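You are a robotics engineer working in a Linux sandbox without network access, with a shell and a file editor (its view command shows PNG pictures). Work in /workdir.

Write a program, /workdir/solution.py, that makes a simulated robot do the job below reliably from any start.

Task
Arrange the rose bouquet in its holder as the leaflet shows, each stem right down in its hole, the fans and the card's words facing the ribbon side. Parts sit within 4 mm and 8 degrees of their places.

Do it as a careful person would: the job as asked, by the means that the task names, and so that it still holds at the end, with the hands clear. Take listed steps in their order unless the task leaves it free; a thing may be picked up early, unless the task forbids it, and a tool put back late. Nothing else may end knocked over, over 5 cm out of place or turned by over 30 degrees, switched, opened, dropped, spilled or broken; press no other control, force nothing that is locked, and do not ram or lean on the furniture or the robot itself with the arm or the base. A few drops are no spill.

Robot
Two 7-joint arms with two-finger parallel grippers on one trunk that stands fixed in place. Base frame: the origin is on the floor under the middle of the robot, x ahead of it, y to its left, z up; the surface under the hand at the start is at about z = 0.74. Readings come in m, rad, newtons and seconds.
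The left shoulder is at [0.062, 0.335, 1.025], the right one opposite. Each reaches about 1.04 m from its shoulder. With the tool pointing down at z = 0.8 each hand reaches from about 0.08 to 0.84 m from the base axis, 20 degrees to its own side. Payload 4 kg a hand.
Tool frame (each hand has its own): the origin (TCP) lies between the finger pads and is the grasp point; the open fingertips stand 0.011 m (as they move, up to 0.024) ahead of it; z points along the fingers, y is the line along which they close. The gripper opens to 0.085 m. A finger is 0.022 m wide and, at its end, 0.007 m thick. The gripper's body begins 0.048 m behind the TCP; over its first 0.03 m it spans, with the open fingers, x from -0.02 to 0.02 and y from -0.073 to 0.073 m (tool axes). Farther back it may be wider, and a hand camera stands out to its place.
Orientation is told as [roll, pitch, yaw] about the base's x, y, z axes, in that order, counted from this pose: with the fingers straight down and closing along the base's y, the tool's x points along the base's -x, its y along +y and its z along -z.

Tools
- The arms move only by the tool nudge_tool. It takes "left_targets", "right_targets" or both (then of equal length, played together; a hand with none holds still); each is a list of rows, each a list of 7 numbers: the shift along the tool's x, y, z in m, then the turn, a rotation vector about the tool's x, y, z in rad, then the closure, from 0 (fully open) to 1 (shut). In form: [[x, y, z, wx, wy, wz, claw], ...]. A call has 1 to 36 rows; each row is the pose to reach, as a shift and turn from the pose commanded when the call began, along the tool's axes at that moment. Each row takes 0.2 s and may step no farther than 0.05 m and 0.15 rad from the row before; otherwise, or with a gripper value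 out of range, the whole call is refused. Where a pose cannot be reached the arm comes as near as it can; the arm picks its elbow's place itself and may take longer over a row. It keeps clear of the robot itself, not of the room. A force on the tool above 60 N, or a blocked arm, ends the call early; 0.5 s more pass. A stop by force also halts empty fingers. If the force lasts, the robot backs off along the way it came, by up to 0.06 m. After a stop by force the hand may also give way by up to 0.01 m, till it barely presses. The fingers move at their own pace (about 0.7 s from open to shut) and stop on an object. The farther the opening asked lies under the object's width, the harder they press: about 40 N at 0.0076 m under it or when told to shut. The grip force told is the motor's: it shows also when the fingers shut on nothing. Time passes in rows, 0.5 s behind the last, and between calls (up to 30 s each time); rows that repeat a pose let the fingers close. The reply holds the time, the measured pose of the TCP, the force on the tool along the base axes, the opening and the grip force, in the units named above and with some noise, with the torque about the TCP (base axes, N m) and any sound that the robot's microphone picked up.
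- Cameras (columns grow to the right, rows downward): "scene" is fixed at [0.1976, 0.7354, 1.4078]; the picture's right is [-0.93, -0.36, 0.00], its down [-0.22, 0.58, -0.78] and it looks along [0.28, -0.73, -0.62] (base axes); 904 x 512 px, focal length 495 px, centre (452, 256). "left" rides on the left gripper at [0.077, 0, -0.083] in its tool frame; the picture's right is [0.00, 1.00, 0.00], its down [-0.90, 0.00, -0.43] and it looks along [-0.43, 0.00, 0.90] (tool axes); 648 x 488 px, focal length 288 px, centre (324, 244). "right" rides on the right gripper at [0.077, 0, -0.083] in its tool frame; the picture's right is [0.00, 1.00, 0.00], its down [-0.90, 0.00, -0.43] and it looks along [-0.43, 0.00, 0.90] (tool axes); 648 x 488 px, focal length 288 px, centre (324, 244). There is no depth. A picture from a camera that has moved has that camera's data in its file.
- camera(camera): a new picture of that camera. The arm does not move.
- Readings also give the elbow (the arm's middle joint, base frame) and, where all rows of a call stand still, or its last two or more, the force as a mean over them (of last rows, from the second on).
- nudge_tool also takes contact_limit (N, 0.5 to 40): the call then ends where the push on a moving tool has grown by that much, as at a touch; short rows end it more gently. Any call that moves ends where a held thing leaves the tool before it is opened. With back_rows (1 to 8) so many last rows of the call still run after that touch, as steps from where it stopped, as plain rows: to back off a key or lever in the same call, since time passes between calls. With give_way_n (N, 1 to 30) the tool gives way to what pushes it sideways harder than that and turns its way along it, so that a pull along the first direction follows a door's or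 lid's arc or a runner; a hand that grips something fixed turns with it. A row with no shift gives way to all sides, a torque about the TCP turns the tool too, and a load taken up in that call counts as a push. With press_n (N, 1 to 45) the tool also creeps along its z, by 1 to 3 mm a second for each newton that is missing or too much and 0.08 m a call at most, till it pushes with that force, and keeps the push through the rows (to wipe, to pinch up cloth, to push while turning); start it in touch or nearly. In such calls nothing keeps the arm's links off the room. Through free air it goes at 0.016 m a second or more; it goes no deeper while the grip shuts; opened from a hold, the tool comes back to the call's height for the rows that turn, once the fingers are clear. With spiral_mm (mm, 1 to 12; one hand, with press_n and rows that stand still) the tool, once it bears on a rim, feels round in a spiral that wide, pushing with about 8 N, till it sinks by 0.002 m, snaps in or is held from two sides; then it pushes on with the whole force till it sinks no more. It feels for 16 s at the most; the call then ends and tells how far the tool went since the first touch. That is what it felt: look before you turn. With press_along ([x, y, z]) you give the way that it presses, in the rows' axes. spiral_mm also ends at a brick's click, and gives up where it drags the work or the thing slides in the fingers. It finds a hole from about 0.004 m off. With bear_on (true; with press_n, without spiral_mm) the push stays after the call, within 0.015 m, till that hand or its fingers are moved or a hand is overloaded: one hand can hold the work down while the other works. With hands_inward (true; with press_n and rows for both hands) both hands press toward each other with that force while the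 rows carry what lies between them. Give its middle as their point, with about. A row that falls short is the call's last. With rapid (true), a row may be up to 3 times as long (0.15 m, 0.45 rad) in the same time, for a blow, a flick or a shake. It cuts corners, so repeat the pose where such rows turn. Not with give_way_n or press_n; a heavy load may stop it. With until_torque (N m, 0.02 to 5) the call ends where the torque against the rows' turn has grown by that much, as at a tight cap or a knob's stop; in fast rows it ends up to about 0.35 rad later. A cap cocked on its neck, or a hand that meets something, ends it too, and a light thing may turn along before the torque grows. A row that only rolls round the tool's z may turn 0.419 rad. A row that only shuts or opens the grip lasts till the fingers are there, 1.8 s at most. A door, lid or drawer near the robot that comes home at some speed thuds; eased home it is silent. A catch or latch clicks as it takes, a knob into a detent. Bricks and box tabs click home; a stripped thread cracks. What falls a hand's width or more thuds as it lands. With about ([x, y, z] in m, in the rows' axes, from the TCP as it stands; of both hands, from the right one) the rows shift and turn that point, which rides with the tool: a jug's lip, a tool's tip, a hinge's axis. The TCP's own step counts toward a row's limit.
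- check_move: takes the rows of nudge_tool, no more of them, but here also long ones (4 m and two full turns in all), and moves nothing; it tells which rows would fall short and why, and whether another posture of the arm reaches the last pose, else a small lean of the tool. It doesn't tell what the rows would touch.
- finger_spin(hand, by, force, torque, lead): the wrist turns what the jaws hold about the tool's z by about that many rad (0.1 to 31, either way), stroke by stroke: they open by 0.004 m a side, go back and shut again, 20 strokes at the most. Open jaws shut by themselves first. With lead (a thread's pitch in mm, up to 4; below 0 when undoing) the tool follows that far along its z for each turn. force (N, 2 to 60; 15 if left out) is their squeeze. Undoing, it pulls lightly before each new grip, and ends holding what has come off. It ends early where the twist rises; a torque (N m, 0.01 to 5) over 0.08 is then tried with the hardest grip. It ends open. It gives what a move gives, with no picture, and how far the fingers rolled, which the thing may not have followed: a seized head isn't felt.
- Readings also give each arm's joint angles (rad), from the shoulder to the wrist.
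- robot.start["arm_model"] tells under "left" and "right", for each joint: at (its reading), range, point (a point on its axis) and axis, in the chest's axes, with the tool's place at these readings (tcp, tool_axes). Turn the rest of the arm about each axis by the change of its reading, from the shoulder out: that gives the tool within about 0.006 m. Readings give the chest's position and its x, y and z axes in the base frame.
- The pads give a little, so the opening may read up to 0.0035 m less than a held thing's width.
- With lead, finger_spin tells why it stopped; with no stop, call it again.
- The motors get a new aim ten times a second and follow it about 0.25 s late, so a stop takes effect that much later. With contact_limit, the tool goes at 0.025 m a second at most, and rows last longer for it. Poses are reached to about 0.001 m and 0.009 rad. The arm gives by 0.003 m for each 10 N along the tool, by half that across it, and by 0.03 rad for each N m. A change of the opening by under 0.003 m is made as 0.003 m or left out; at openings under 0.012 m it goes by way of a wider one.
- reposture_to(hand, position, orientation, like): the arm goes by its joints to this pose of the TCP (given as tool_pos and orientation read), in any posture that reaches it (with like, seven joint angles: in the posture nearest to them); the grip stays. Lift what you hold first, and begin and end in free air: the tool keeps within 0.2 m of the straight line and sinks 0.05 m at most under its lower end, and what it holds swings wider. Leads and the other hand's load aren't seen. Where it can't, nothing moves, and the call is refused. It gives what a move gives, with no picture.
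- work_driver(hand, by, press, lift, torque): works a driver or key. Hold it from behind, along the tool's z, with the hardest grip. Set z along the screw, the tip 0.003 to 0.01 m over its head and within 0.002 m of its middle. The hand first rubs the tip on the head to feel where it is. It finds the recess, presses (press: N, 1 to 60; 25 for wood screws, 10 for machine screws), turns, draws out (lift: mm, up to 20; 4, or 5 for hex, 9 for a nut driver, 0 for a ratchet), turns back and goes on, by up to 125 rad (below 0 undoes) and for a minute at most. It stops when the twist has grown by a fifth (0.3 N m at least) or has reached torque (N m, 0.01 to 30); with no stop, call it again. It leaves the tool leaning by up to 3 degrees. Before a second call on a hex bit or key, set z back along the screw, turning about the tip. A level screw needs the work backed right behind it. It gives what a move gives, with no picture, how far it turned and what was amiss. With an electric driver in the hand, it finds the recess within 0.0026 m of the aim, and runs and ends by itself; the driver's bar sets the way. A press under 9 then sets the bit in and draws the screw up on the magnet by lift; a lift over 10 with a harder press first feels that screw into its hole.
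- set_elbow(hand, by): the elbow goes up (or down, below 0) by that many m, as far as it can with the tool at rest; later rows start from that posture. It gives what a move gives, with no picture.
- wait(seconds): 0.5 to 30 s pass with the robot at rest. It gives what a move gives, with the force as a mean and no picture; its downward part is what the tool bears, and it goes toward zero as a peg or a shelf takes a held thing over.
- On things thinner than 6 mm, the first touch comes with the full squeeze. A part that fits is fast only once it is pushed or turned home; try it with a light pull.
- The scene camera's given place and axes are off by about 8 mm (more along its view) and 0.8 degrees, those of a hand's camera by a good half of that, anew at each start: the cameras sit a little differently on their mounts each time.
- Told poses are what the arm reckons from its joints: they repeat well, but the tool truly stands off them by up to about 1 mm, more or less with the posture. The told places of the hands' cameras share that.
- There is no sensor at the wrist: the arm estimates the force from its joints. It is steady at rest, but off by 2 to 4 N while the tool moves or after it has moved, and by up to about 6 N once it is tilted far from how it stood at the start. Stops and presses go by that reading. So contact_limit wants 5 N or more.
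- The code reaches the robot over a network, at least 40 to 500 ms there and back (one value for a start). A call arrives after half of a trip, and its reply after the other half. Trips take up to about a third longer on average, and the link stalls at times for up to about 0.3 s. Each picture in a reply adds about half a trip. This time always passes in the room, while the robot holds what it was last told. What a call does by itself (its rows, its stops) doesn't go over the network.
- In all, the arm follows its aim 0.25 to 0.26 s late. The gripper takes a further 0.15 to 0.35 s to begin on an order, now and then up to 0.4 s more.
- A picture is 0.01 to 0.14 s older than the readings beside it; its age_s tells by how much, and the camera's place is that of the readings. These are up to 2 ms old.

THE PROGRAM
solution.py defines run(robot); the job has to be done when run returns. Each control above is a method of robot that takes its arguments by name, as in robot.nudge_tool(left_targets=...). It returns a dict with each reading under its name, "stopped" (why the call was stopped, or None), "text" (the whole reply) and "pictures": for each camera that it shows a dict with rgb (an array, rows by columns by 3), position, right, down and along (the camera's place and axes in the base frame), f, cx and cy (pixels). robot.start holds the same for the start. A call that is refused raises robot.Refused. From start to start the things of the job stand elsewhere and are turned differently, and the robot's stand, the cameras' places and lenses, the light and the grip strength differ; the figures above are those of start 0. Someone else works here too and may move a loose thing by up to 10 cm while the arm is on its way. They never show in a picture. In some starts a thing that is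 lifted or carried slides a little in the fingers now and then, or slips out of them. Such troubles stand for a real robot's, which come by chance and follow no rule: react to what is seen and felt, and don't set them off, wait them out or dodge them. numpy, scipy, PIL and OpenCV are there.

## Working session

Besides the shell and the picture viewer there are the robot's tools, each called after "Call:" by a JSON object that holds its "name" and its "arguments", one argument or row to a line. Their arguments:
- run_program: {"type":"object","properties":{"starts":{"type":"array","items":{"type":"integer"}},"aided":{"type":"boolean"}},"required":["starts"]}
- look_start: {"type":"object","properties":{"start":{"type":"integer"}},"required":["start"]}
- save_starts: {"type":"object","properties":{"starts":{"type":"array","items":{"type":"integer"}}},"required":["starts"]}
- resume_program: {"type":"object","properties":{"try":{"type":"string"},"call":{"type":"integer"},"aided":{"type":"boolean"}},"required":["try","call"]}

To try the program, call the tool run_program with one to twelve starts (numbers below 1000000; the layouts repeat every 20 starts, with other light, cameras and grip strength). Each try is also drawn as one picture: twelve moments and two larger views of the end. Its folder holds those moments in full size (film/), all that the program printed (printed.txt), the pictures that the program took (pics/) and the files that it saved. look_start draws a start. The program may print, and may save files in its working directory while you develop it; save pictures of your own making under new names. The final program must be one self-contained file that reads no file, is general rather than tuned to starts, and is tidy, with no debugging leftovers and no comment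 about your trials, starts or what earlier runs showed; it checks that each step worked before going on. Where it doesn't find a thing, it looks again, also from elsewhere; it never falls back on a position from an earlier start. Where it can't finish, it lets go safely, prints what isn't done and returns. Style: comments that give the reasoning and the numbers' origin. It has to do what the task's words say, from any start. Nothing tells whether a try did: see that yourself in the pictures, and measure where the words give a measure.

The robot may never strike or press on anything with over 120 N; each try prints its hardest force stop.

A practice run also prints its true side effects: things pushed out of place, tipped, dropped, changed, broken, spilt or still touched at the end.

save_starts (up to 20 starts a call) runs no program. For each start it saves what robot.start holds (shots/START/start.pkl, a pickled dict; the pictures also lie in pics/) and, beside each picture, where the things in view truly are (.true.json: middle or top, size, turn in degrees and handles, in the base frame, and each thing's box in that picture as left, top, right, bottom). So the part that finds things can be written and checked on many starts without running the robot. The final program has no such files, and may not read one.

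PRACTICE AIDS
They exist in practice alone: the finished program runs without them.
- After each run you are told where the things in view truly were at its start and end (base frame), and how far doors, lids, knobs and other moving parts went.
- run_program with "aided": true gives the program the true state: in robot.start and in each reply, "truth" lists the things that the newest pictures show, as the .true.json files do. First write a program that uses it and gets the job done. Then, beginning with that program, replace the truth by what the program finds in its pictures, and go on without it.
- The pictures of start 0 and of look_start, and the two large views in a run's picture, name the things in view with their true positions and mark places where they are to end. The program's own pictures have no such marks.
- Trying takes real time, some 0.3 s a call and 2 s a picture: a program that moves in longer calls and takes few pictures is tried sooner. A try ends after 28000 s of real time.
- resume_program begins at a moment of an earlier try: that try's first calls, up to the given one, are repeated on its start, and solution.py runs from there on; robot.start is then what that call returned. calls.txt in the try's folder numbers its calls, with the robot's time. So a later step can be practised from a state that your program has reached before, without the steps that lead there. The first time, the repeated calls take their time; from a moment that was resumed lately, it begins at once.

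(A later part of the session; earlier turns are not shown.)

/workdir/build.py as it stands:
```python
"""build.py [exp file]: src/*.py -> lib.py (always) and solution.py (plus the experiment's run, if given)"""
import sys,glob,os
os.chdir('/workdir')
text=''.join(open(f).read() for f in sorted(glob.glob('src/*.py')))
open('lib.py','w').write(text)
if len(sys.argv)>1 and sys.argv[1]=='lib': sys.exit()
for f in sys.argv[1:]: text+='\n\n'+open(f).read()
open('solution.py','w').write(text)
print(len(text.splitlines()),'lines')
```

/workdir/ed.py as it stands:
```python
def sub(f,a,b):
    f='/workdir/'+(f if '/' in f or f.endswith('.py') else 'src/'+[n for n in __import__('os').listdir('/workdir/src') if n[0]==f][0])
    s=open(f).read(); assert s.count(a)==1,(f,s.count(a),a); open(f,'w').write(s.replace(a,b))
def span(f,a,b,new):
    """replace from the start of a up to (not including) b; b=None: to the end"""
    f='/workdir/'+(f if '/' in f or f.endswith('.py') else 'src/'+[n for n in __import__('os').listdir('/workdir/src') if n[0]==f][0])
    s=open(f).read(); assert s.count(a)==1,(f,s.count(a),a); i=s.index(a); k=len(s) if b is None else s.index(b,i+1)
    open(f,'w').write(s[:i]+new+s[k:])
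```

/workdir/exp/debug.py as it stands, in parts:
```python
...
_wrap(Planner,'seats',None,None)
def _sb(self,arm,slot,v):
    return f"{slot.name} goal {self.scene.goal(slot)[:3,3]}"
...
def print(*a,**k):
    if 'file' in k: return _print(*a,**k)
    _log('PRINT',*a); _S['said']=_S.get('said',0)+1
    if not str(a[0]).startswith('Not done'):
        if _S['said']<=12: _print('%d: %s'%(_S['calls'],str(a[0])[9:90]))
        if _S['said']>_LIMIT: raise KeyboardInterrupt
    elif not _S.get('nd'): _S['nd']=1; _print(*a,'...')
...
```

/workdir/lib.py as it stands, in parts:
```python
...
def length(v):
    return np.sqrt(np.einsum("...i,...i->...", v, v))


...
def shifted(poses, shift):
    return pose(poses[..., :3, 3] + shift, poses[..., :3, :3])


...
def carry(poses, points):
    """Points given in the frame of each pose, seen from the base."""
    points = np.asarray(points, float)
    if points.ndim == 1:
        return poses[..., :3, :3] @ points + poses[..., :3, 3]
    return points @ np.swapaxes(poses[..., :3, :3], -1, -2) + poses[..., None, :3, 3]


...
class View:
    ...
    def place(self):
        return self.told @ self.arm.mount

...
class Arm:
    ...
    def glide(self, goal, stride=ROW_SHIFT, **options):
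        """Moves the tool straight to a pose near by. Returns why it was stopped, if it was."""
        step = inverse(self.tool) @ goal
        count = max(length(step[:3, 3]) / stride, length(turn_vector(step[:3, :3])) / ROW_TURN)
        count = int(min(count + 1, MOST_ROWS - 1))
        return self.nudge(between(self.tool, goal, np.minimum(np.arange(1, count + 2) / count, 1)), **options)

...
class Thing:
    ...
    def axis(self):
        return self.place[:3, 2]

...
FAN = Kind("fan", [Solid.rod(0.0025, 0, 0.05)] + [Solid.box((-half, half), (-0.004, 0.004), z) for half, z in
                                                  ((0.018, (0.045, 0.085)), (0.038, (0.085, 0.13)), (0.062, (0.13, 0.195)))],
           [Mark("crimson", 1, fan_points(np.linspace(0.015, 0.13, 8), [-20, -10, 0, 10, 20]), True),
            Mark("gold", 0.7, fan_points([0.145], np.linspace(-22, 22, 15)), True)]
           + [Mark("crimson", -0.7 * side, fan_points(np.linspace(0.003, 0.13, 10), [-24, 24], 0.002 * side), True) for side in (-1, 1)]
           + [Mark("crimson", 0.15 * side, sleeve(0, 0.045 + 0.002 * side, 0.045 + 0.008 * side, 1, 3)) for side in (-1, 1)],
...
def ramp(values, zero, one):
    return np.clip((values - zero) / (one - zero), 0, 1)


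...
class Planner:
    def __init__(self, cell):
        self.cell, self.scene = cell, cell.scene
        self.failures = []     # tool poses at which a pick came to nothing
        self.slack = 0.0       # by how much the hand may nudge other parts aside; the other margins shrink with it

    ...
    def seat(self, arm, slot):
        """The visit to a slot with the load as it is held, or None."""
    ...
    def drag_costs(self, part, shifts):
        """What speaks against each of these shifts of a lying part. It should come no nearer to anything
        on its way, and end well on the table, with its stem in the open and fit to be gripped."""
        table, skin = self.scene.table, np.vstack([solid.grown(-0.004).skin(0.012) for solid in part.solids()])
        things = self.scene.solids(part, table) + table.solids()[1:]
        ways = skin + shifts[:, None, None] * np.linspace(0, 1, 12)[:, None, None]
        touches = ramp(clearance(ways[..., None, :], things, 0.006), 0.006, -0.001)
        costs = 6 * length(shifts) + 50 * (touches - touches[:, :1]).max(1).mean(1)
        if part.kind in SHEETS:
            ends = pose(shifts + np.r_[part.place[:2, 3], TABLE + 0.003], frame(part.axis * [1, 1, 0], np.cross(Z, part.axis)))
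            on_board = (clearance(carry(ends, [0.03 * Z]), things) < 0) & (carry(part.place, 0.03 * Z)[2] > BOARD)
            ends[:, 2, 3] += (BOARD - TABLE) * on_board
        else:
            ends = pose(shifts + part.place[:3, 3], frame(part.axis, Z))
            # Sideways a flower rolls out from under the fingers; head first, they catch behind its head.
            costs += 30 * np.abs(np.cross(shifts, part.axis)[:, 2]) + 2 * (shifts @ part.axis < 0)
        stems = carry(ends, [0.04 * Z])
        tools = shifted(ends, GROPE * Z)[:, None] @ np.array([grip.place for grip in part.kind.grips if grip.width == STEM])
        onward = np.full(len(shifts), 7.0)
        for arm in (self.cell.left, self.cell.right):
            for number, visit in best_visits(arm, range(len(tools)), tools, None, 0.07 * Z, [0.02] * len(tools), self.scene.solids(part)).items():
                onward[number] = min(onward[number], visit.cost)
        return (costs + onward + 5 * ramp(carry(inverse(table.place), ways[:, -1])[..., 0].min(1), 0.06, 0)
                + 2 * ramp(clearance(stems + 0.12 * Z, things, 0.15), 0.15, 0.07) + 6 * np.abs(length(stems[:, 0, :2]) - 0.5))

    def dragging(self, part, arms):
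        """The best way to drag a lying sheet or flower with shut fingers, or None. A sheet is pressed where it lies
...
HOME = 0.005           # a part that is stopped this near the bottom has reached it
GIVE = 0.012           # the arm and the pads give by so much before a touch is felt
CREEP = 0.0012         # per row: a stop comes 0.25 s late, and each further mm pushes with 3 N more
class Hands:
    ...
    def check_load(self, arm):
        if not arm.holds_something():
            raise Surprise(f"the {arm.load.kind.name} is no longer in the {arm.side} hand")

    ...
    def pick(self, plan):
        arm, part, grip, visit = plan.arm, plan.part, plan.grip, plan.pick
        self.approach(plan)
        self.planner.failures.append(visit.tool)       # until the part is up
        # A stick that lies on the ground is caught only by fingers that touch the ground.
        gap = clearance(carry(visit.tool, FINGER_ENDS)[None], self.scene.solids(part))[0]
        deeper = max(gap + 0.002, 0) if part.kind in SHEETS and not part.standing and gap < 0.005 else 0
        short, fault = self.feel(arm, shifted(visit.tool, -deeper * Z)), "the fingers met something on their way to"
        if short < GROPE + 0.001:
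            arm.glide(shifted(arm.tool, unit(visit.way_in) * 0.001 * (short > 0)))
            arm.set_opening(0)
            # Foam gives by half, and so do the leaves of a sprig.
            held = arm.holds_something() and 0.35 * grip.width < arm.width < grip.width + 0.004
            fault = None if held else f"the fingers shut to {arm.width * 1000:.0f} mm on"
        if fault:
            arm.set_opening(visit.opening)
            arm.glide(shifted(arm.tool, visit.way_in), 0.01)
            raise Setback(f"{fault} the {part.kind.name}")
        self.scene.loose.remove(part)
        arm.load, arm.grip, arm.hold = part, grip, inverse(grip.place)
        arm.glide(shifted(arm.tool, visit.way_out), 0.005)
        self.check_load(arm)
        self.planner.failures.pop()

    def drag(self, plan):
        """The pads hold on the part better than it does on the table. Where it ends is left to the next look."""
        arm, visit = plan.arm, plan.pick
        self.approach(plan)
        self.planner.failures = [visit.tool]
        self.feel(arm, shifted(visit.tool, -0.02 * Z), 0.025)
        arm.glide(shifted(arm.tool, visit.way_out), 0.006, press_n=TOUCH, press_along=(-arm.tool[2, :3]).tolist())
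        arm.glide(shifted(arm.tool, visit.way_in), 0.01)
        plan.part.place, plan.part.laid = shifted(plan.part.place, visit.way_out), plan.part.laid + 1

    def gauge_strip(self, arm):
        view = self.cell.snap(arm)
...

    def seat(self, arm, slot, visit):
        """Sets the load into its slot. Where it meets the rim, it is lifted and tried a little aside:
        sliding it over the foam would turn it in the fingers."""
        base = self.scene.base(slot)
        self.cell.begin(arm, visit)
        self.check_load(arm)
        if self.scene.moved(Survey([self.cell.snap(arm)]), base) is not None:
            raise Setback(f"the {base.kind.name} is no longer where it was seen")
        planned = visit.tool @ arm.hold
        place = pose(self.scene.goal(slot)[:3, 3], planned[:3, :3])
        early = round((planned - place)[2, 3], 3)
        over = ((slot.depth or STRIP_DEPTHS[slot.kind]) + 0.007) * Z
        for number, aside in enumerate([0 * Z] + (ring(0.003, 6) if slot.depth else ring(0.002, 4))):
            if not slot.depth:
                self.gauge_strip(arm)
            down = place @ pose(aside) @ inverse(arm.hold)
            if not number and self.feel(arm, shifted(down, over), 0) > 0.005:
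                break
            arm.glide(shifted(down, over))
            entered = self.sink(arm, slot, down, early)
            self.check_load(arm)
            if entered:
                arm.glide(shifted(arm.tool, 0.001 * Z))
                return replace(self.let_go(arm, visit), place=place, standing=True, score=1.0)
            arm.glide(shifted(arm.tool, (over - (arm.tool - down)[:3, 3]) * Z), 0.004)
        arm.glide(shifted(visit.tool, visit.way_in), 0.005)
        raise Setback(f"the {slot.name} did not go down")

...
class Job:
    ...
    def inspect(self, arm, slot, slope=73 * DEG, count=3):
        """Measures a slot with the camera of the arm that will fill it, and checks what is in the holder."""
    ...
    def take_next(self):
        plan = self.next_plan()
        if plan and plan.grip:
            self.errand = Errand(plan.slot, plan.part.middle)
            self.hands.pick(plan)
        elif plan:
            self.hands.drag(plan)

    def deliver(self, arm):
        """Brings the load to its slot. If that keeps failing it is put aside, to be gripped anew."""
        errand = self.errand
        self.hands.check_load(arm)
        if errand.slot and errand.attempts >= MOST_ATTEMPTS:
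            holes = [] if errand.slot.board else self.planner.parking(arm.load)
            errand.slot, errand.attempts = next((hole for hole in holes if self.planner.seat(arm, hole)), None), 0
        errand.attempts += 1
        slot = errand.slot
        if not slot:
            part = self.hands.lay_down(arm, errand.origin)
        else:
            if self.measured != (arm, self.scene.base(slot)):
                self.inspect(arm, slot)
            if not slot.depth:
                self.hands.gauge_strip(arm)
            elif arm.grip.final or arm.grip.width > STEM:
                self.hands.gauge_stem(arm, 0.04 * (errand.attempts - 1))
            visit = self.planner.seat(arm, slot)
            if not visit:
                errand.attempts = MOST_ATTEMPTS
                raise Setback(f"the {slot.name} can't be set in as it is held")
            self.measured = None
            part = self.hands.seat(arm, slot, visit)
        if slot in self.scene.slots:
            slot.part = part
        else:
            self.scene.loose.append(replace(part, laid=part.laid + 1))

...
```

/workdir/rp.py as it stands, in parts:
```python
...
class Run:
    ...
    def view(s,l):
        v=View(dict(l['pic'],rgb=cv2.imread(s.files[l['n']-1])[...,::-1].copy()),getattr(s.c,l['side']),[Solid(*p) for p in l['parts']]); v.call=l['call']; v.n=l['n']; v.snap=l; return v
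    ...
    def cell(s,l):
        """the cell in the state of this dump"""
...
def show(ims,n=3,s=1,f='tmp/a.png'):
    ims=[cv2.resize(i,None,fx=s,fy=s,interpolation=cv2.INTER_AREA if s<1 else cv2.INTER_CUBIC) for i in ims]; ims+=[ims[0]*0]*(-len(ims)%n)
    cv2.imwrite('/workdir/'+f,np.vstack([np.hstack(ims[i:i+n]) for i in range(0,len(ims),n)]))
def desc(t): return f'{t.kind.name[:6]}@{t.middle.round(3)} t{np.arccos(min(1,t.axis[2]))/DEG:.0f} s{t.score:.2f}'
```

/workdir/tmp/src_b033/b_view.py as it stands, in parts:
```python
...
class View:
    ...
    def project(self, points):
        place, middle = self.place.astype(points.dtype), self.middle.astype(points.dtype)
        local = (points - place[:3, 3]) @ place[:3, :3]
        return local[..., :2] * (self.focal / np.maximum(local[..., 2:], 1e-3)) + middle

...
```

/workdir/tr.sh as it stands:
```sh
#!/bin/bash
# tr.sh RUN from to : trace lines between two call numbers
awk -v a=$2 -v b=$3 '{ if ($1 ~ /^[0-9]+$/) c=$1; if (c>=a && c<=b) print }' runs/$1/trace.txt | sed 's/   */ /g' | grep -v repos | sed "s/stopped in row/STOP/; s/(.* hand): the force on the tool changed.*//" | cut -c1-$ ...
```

View /workdir/tmp/a.png

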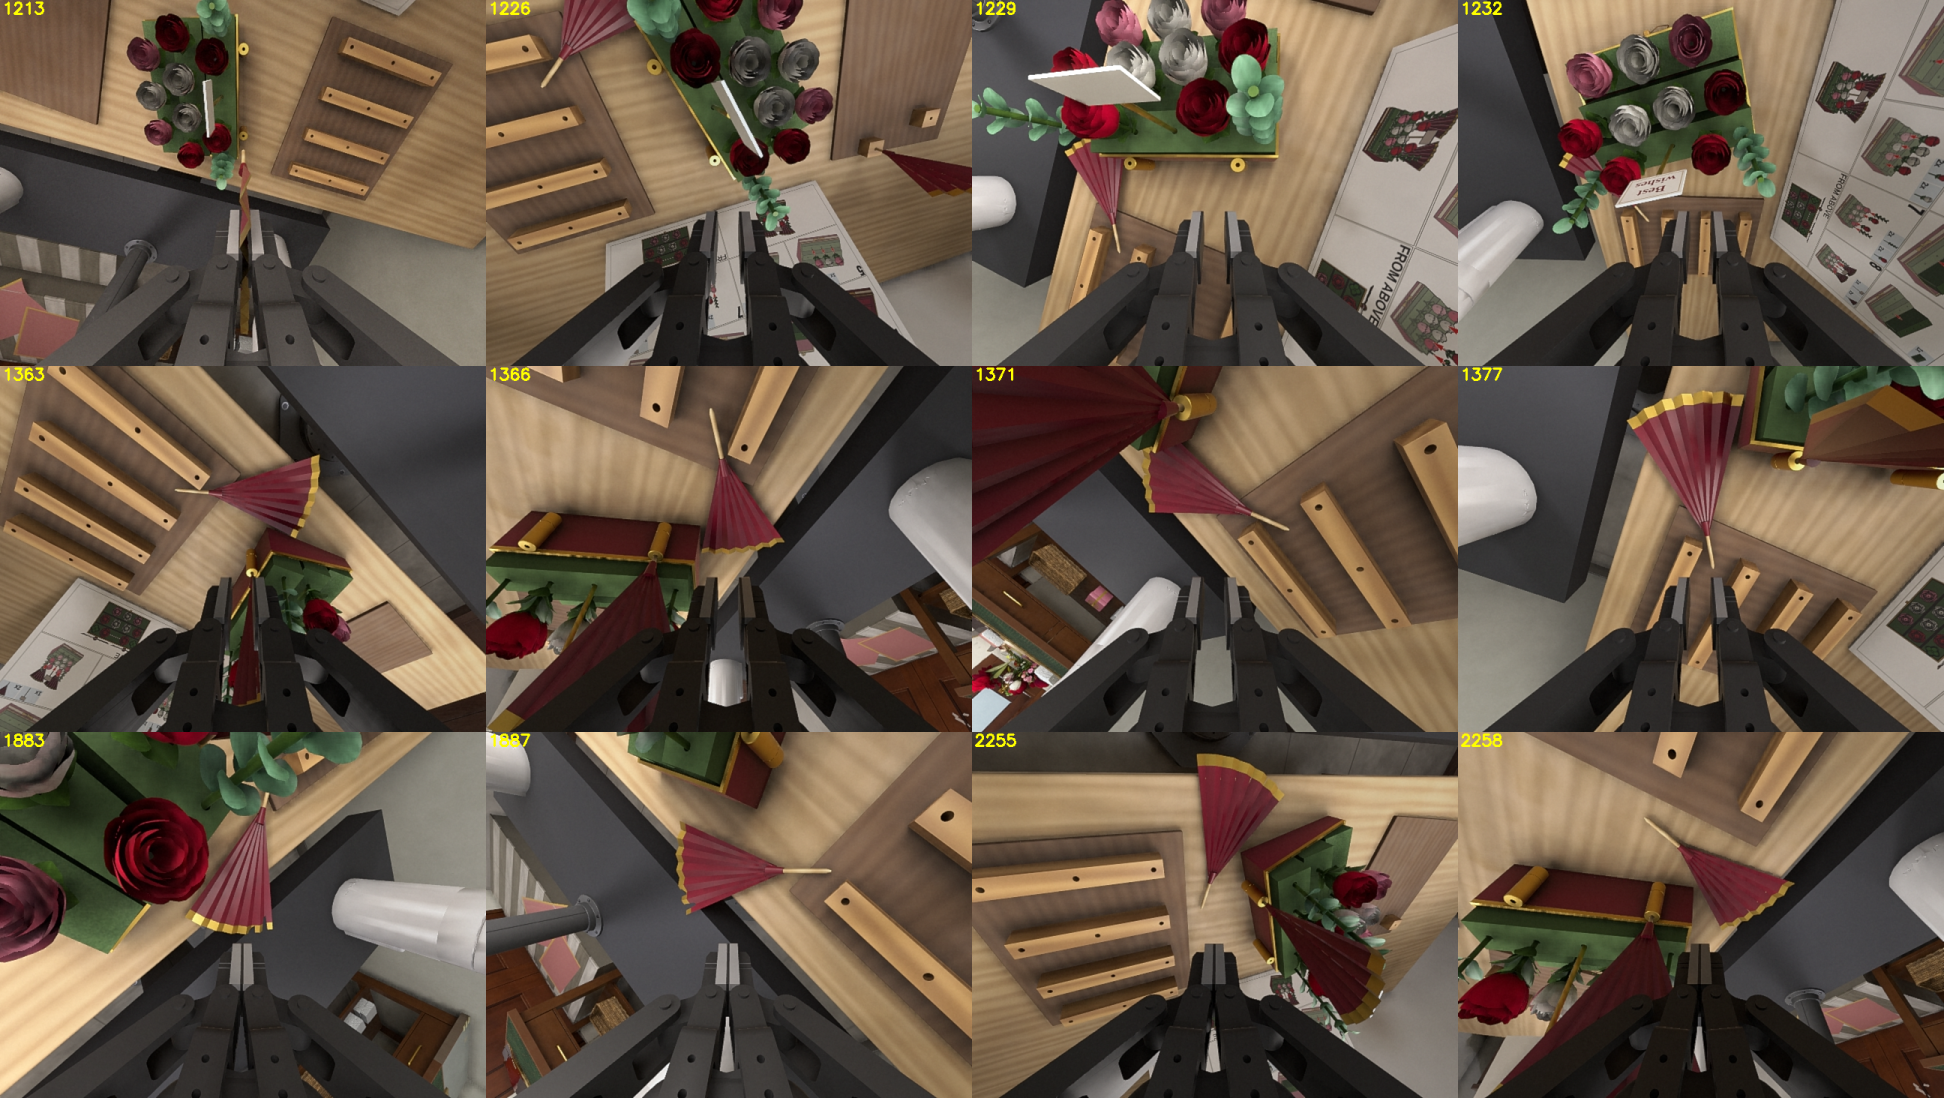

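```bash
cd /workdir && cat crop.py | head -14; cat > tmp/hv.py <<'EOF'
import sys; sys.path.insert(0,'/workdir')
from crop import *
ims=[]
for name,calls in eval(sys.argv[1]):
    r=Run(name)
    gs=[g for g in r.all('gauge') if g['kind'] in sys.argv[2].split(',') and (not calls or g['call'] in calls)]
    for g in gs:
        c=min(c for c in r.snaps if c>g['call']); l=r.snaps[c]; v=r.view(l); place=l['tools'][l['side']]@g['found']
        im=cv2.imread(r.files[l['n']-1]); pts=carry(place,np.outer([0,0.045],Z)); px=v.project(pts)[0] if isinstance(v.project(pts),tuple) else v.project(pts)
        x,y=px[0].round().astype(int); S=5; w=26
        cr=cv2.resize(np.pad(im,((99,99),(99,99),(0,0)))[y-w+99:y+w+20+99,x-w+99:x+w+99],None,fx=S,fy=S,interpolation=cv2.INTER_CUBIC)
        for p in px: cv2.drawMarker(cr,tuple(((p[:2]-[x-w,y-w]+0.5)*S).round().astype(int).tolist()),(255,255,0),cv2.MARKER_CROSS,9)
        cv2.putText(cr,f'{name[-3:]} {c}',(3,18),0,0.6,(0,255,255),2); ims.append(cr)
show(ims,7)
EOF
grep -n "    def " src/b_view.py; python3 tmp/hv.py "[('033_start%d'%k,None) for k in (164,178,161,163,165,166)]" fan; for f in runs/0{25,28,33}_start*; do bash tr.sh $(basename $f) 0 9999 200 | grep -A12 "> seat fan in socket" | grep -E "let_go" | sed -E 's/.*off \[ *(\S+) +(\S+) +([^ ]+) *\].*/\3/' | tr '\n' ' '; done
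```

```text
from ev import *
def crops(V,p,half=50,s=2,n=5,things=(),extra=None,most=10):
    ims=[]
    for k,v in sorted(enumerate(V),key=lambda kv:length(kv[1].eye-p)):
        if v.sees(np.array(p,float),[]) and len(ims)<most:
            u=np.round(v.project(np.array(p,float))).astype(int)
            im=draw(v,things,s) if extra is None else cv2.resize(extra(k,v),None,fx=s,fy=s)
            im=cv2.copyMakeBorder(im,*[half*s]*4,cv2.BORDER_CONSTANT); im=im[u[1]*s:(u[1]+2*half)*s,u[0]*s:(u[0]+2*half)*s].copy()
            cv2.putText(im,str(k),(2,12),0,0.45,(0,255,255)); ims.append(im)
    return ims+[ims[0]*0]*(-len(ims)%n)
10:    def __init__(self, picture, arm, robot_parts):
17:    def place(self):
21:    def eye(self):
24:    def project(self, points):
29:    def shows(self, points):
32:    def sees(self, point, solids):
35:    def rays(self, pixels):
39:    def on_level(self, pixels, height):
95:    def misses(mount):
-3.8 -3.6 -4.3 -2.7 2.3 -4.8 -4.4 -3.1 -3.2 -4.3 -3.4 -0.4 0.2 0.5 0.8 2. 1.3 1.4 1.2 0.5 -0.5 -0.9 -0.1 0.4 1.1 -2.7 3.9 1.9 -0.3 0.3 1.9 -0.4 0.3 -0.3 
```

View /workdir/tmp/a.png

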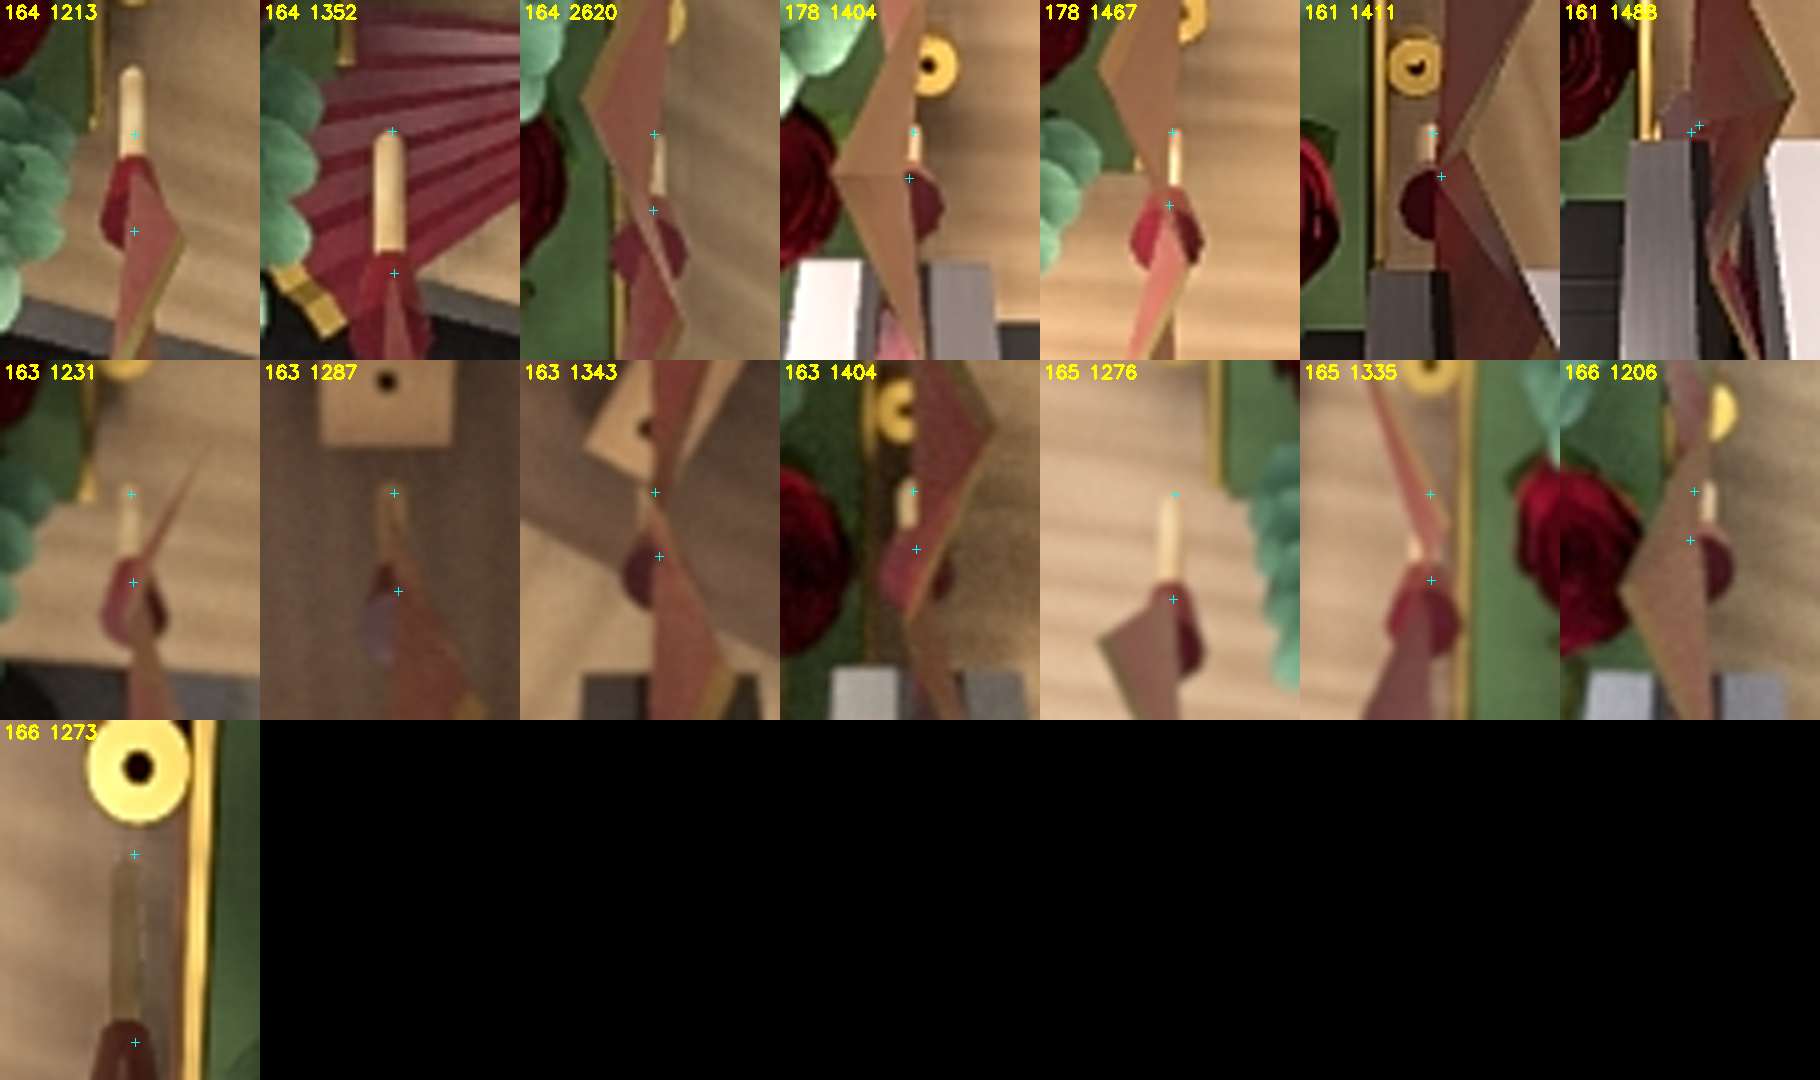

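```bash
cd /workdir && cat > tmp/e6.py <<'EOF'
import sys; sys.path.insert(0,'/workdir')
from ed import *
sub('i','''    def seat(self, arm, slot, visit):
        """Sets the load into its slot. Where it meets the rim, it is lifted and tried a little aside:
        sliding it over the foam would turn it in the fingers."""''','''    def seat(self, arm, slot, visit, wary):
        """Sets the load into its slot. Where it meets the rim, it is lifted and tried a little aside:
        sliding it over the foam would turn it in the fingers. A wary hand doesn't let go of a fan that
        has gone too deep: if it has slid since it was measured, it may have passed beside its socket."""''')
sub('i','''            self.check_load(arm)
            if entered:
''','''            self.check_load(arm)
            if wary and slot.kind is FAN and (arm.tool - down)[2, 3] < -TOO_DEEP:
                arm.glide(shifted(down, over), 0.004)
                break
            if entered:
''')
sub('i','''GIVE = 0.012 ''','''TOO_DEEP = 0.003       # a hard bottom is felt within this of where it should be
GIVE = 0.012 ''')
sub('j','part = self.hands.seat(arm, slot, visit)','part = self.hands.seat(arm, slot, visit, wary=errand.attempts < 3)')
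sub('j','''            self.hands.drag(plan)
''','''            self.hands.drag(plan)
            if length(plan.part.middle - self.scene.holder.middle) < 0.3:      # it may have shoved the holder
                self.inspect(plan.arm, self.scene.slots[1])
''')
sub('h','''        self.slack = 0.0       # by how much''','''        self.drag_goals = []   # where lying parts were to be dragged to
        self.slack = 0.0       # by how much''')
sub('h','''        on its way, and end well on the table, with its stem in the open and fit to be gripped."""''','''        on its way, and end well on the table, with its stem in the open and fit to be gripped. What has been
        tried is not tried again soon."""''')
sub('h','''        costs = 6 * length(shifts) + 50 * (touches - touches[:, :1]).max(1).mean(1)
''','''        costs = 6 * length(shifts) + 50 * (touches - touches[:, :1]).max(1).mean(1)
        costs += sum(4 * ramp(length(part.middle + shifts - goal), 0.045, 0) for goal in self.drag_goals)
''')
sub('i','''        plan.part.place, plan.part.laid = shifted(plan.part.place, visit.way_out), plan.part.laid + 1
''','''        plan.part.place, plan.part.laid = shifted(plan.part.place, visit.way_out), plan.part.laid + 1
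        self.planner.drag_goals.append(plan.part.middle)
''')
EOF
python3 tmp/e6.py && python3 build.py lib && sed -i 's/^def _sb(self,arm,slot,v):/def _sb(self,arm,slot,v,**k):/' exp/debug.py && cat > tmp/dg.py <<'EOF'
import sys; sys.path.insert(0,'/workdir')
from crop import *
r=Run('033_start164')
for call in (1377,1518):
    ls=[l for l in r.all('choose') if l['call']<=call][-1]; c=r.cell(ls); sc=c.scene; P=Planner(c); part=sc.loose[ls['parts'][0]]
    print(desc(part),part.axis.round(2),'edge',sc.table.place[0,3].round(3))
    for i in range(7):
        t0=time.time(); p=P.dragging(part,None); print('  ',p and (p.arm.side,p.pick.way_out.round(3),round(p.cost,1)),round(time.time()-t0)); P.drag_goals.append(part.middle+p.pick.way_out)
EOF
python3 tmp/dg.py; for f in runs/0{26,28,30,33}_start*; do bash tr.sh $(basename $f) 0 9999 200 | grep -E "> seat|let_go" | grep -A1 "seat part in" | grep let_go | sed -E 's/.*off \[ *(\S+) +(\S+) +([^ ]+) *\].*/\3/' | tr '\n' ' '; done
```

```text
fan@[ 0.266 -0.21   0.75 ] t93 s0.91 [-0.55  0.83 -0.05] edge 0.212
   ('right', array([-0.028,  0.028,  0.   ]), np.float64(11.5)) 8
   ('right', array([0.014, 0.014, 0.   ]), np.float64(12.9)) 8
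   ('right', array([-0.028,  0.028,  0.   ]), np.float64(15.5)) 8
   ('right', array([0.018, 0.008, 0.   ]), np.float64(16.7)) 7
   ('right', array([-0.028,  0.028,  0.   ]), np.float64(19.5)) 7
   ('right', array([ 0.  , -0.02,  0.  ]), np.float64(20.0)) 7
   ('right', array([0.014, 0.014, 0.   ]), np.float64(21.0)) 7
fan@[ 0.225 -0.158  0.749] t90 s0.65 [-0.69  0.72  0.01] edge 0.212
   ('right', array([0.02, 0.  , 0.  ]), np.float64(10.5)) 7
   ('right', array([-0.018, -0.008,  0.   ]), np.float64(13.6)) 8
   ('right', array([ 0.018, -0.008,  0.   ]), np.float64(14.8)) 7
   ('right', array([-0.015, -0.037,  0.   ]), np.float64(16.1)) 8
   ('right', array([0.014, 0.014, 0.   ]), np.float64(17.1)) 7
   ('right', array([-0.015, -0.037,  0.   ]), np.float64(20.1)) 8
   ('right', array([ 0.018, -0.008,  0.   ]), np.float64(20.8)) 7
1.1 0.9 1.4 1.1 -0.8 2.3 1.5 4.6 4.2 3. 3.2 0.1 1.3 1.8 2.6 3.6 
```

```bash
cd /workdir && wc -l src/*.py && cat build.py
```

```text
   160 src/a_base.py
   107 src/b_view.py
   312 src/c_arm.py
   358 src/d_things.py
   560 src/e_survey.py
   258 src/f_scene.py
   116 src/g_cell.py
   376 src/h_plan.py
   164 src/i_hands.py
   198 src/j_job.py
  2609 total
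"""build.py [exp file]: src/*.py -> lib.py (always) and solution.py (plus the experiment's run, if given)"""
import sys,glob,os
os.chdir('/workdir')
text=''.join(open(f).read() for f in sorted(glob.glob('src/*.py')))
open('lib.py','w').write(text)
if len(sys.argv)>1 and sys.argv[1]=='lib': sys.exit()
for f in sys.argv[1:]: text+='\n\n'+open(f).read()
open('solution.py','w').write(text)
print(len(text.splitlines()),'lines')
```

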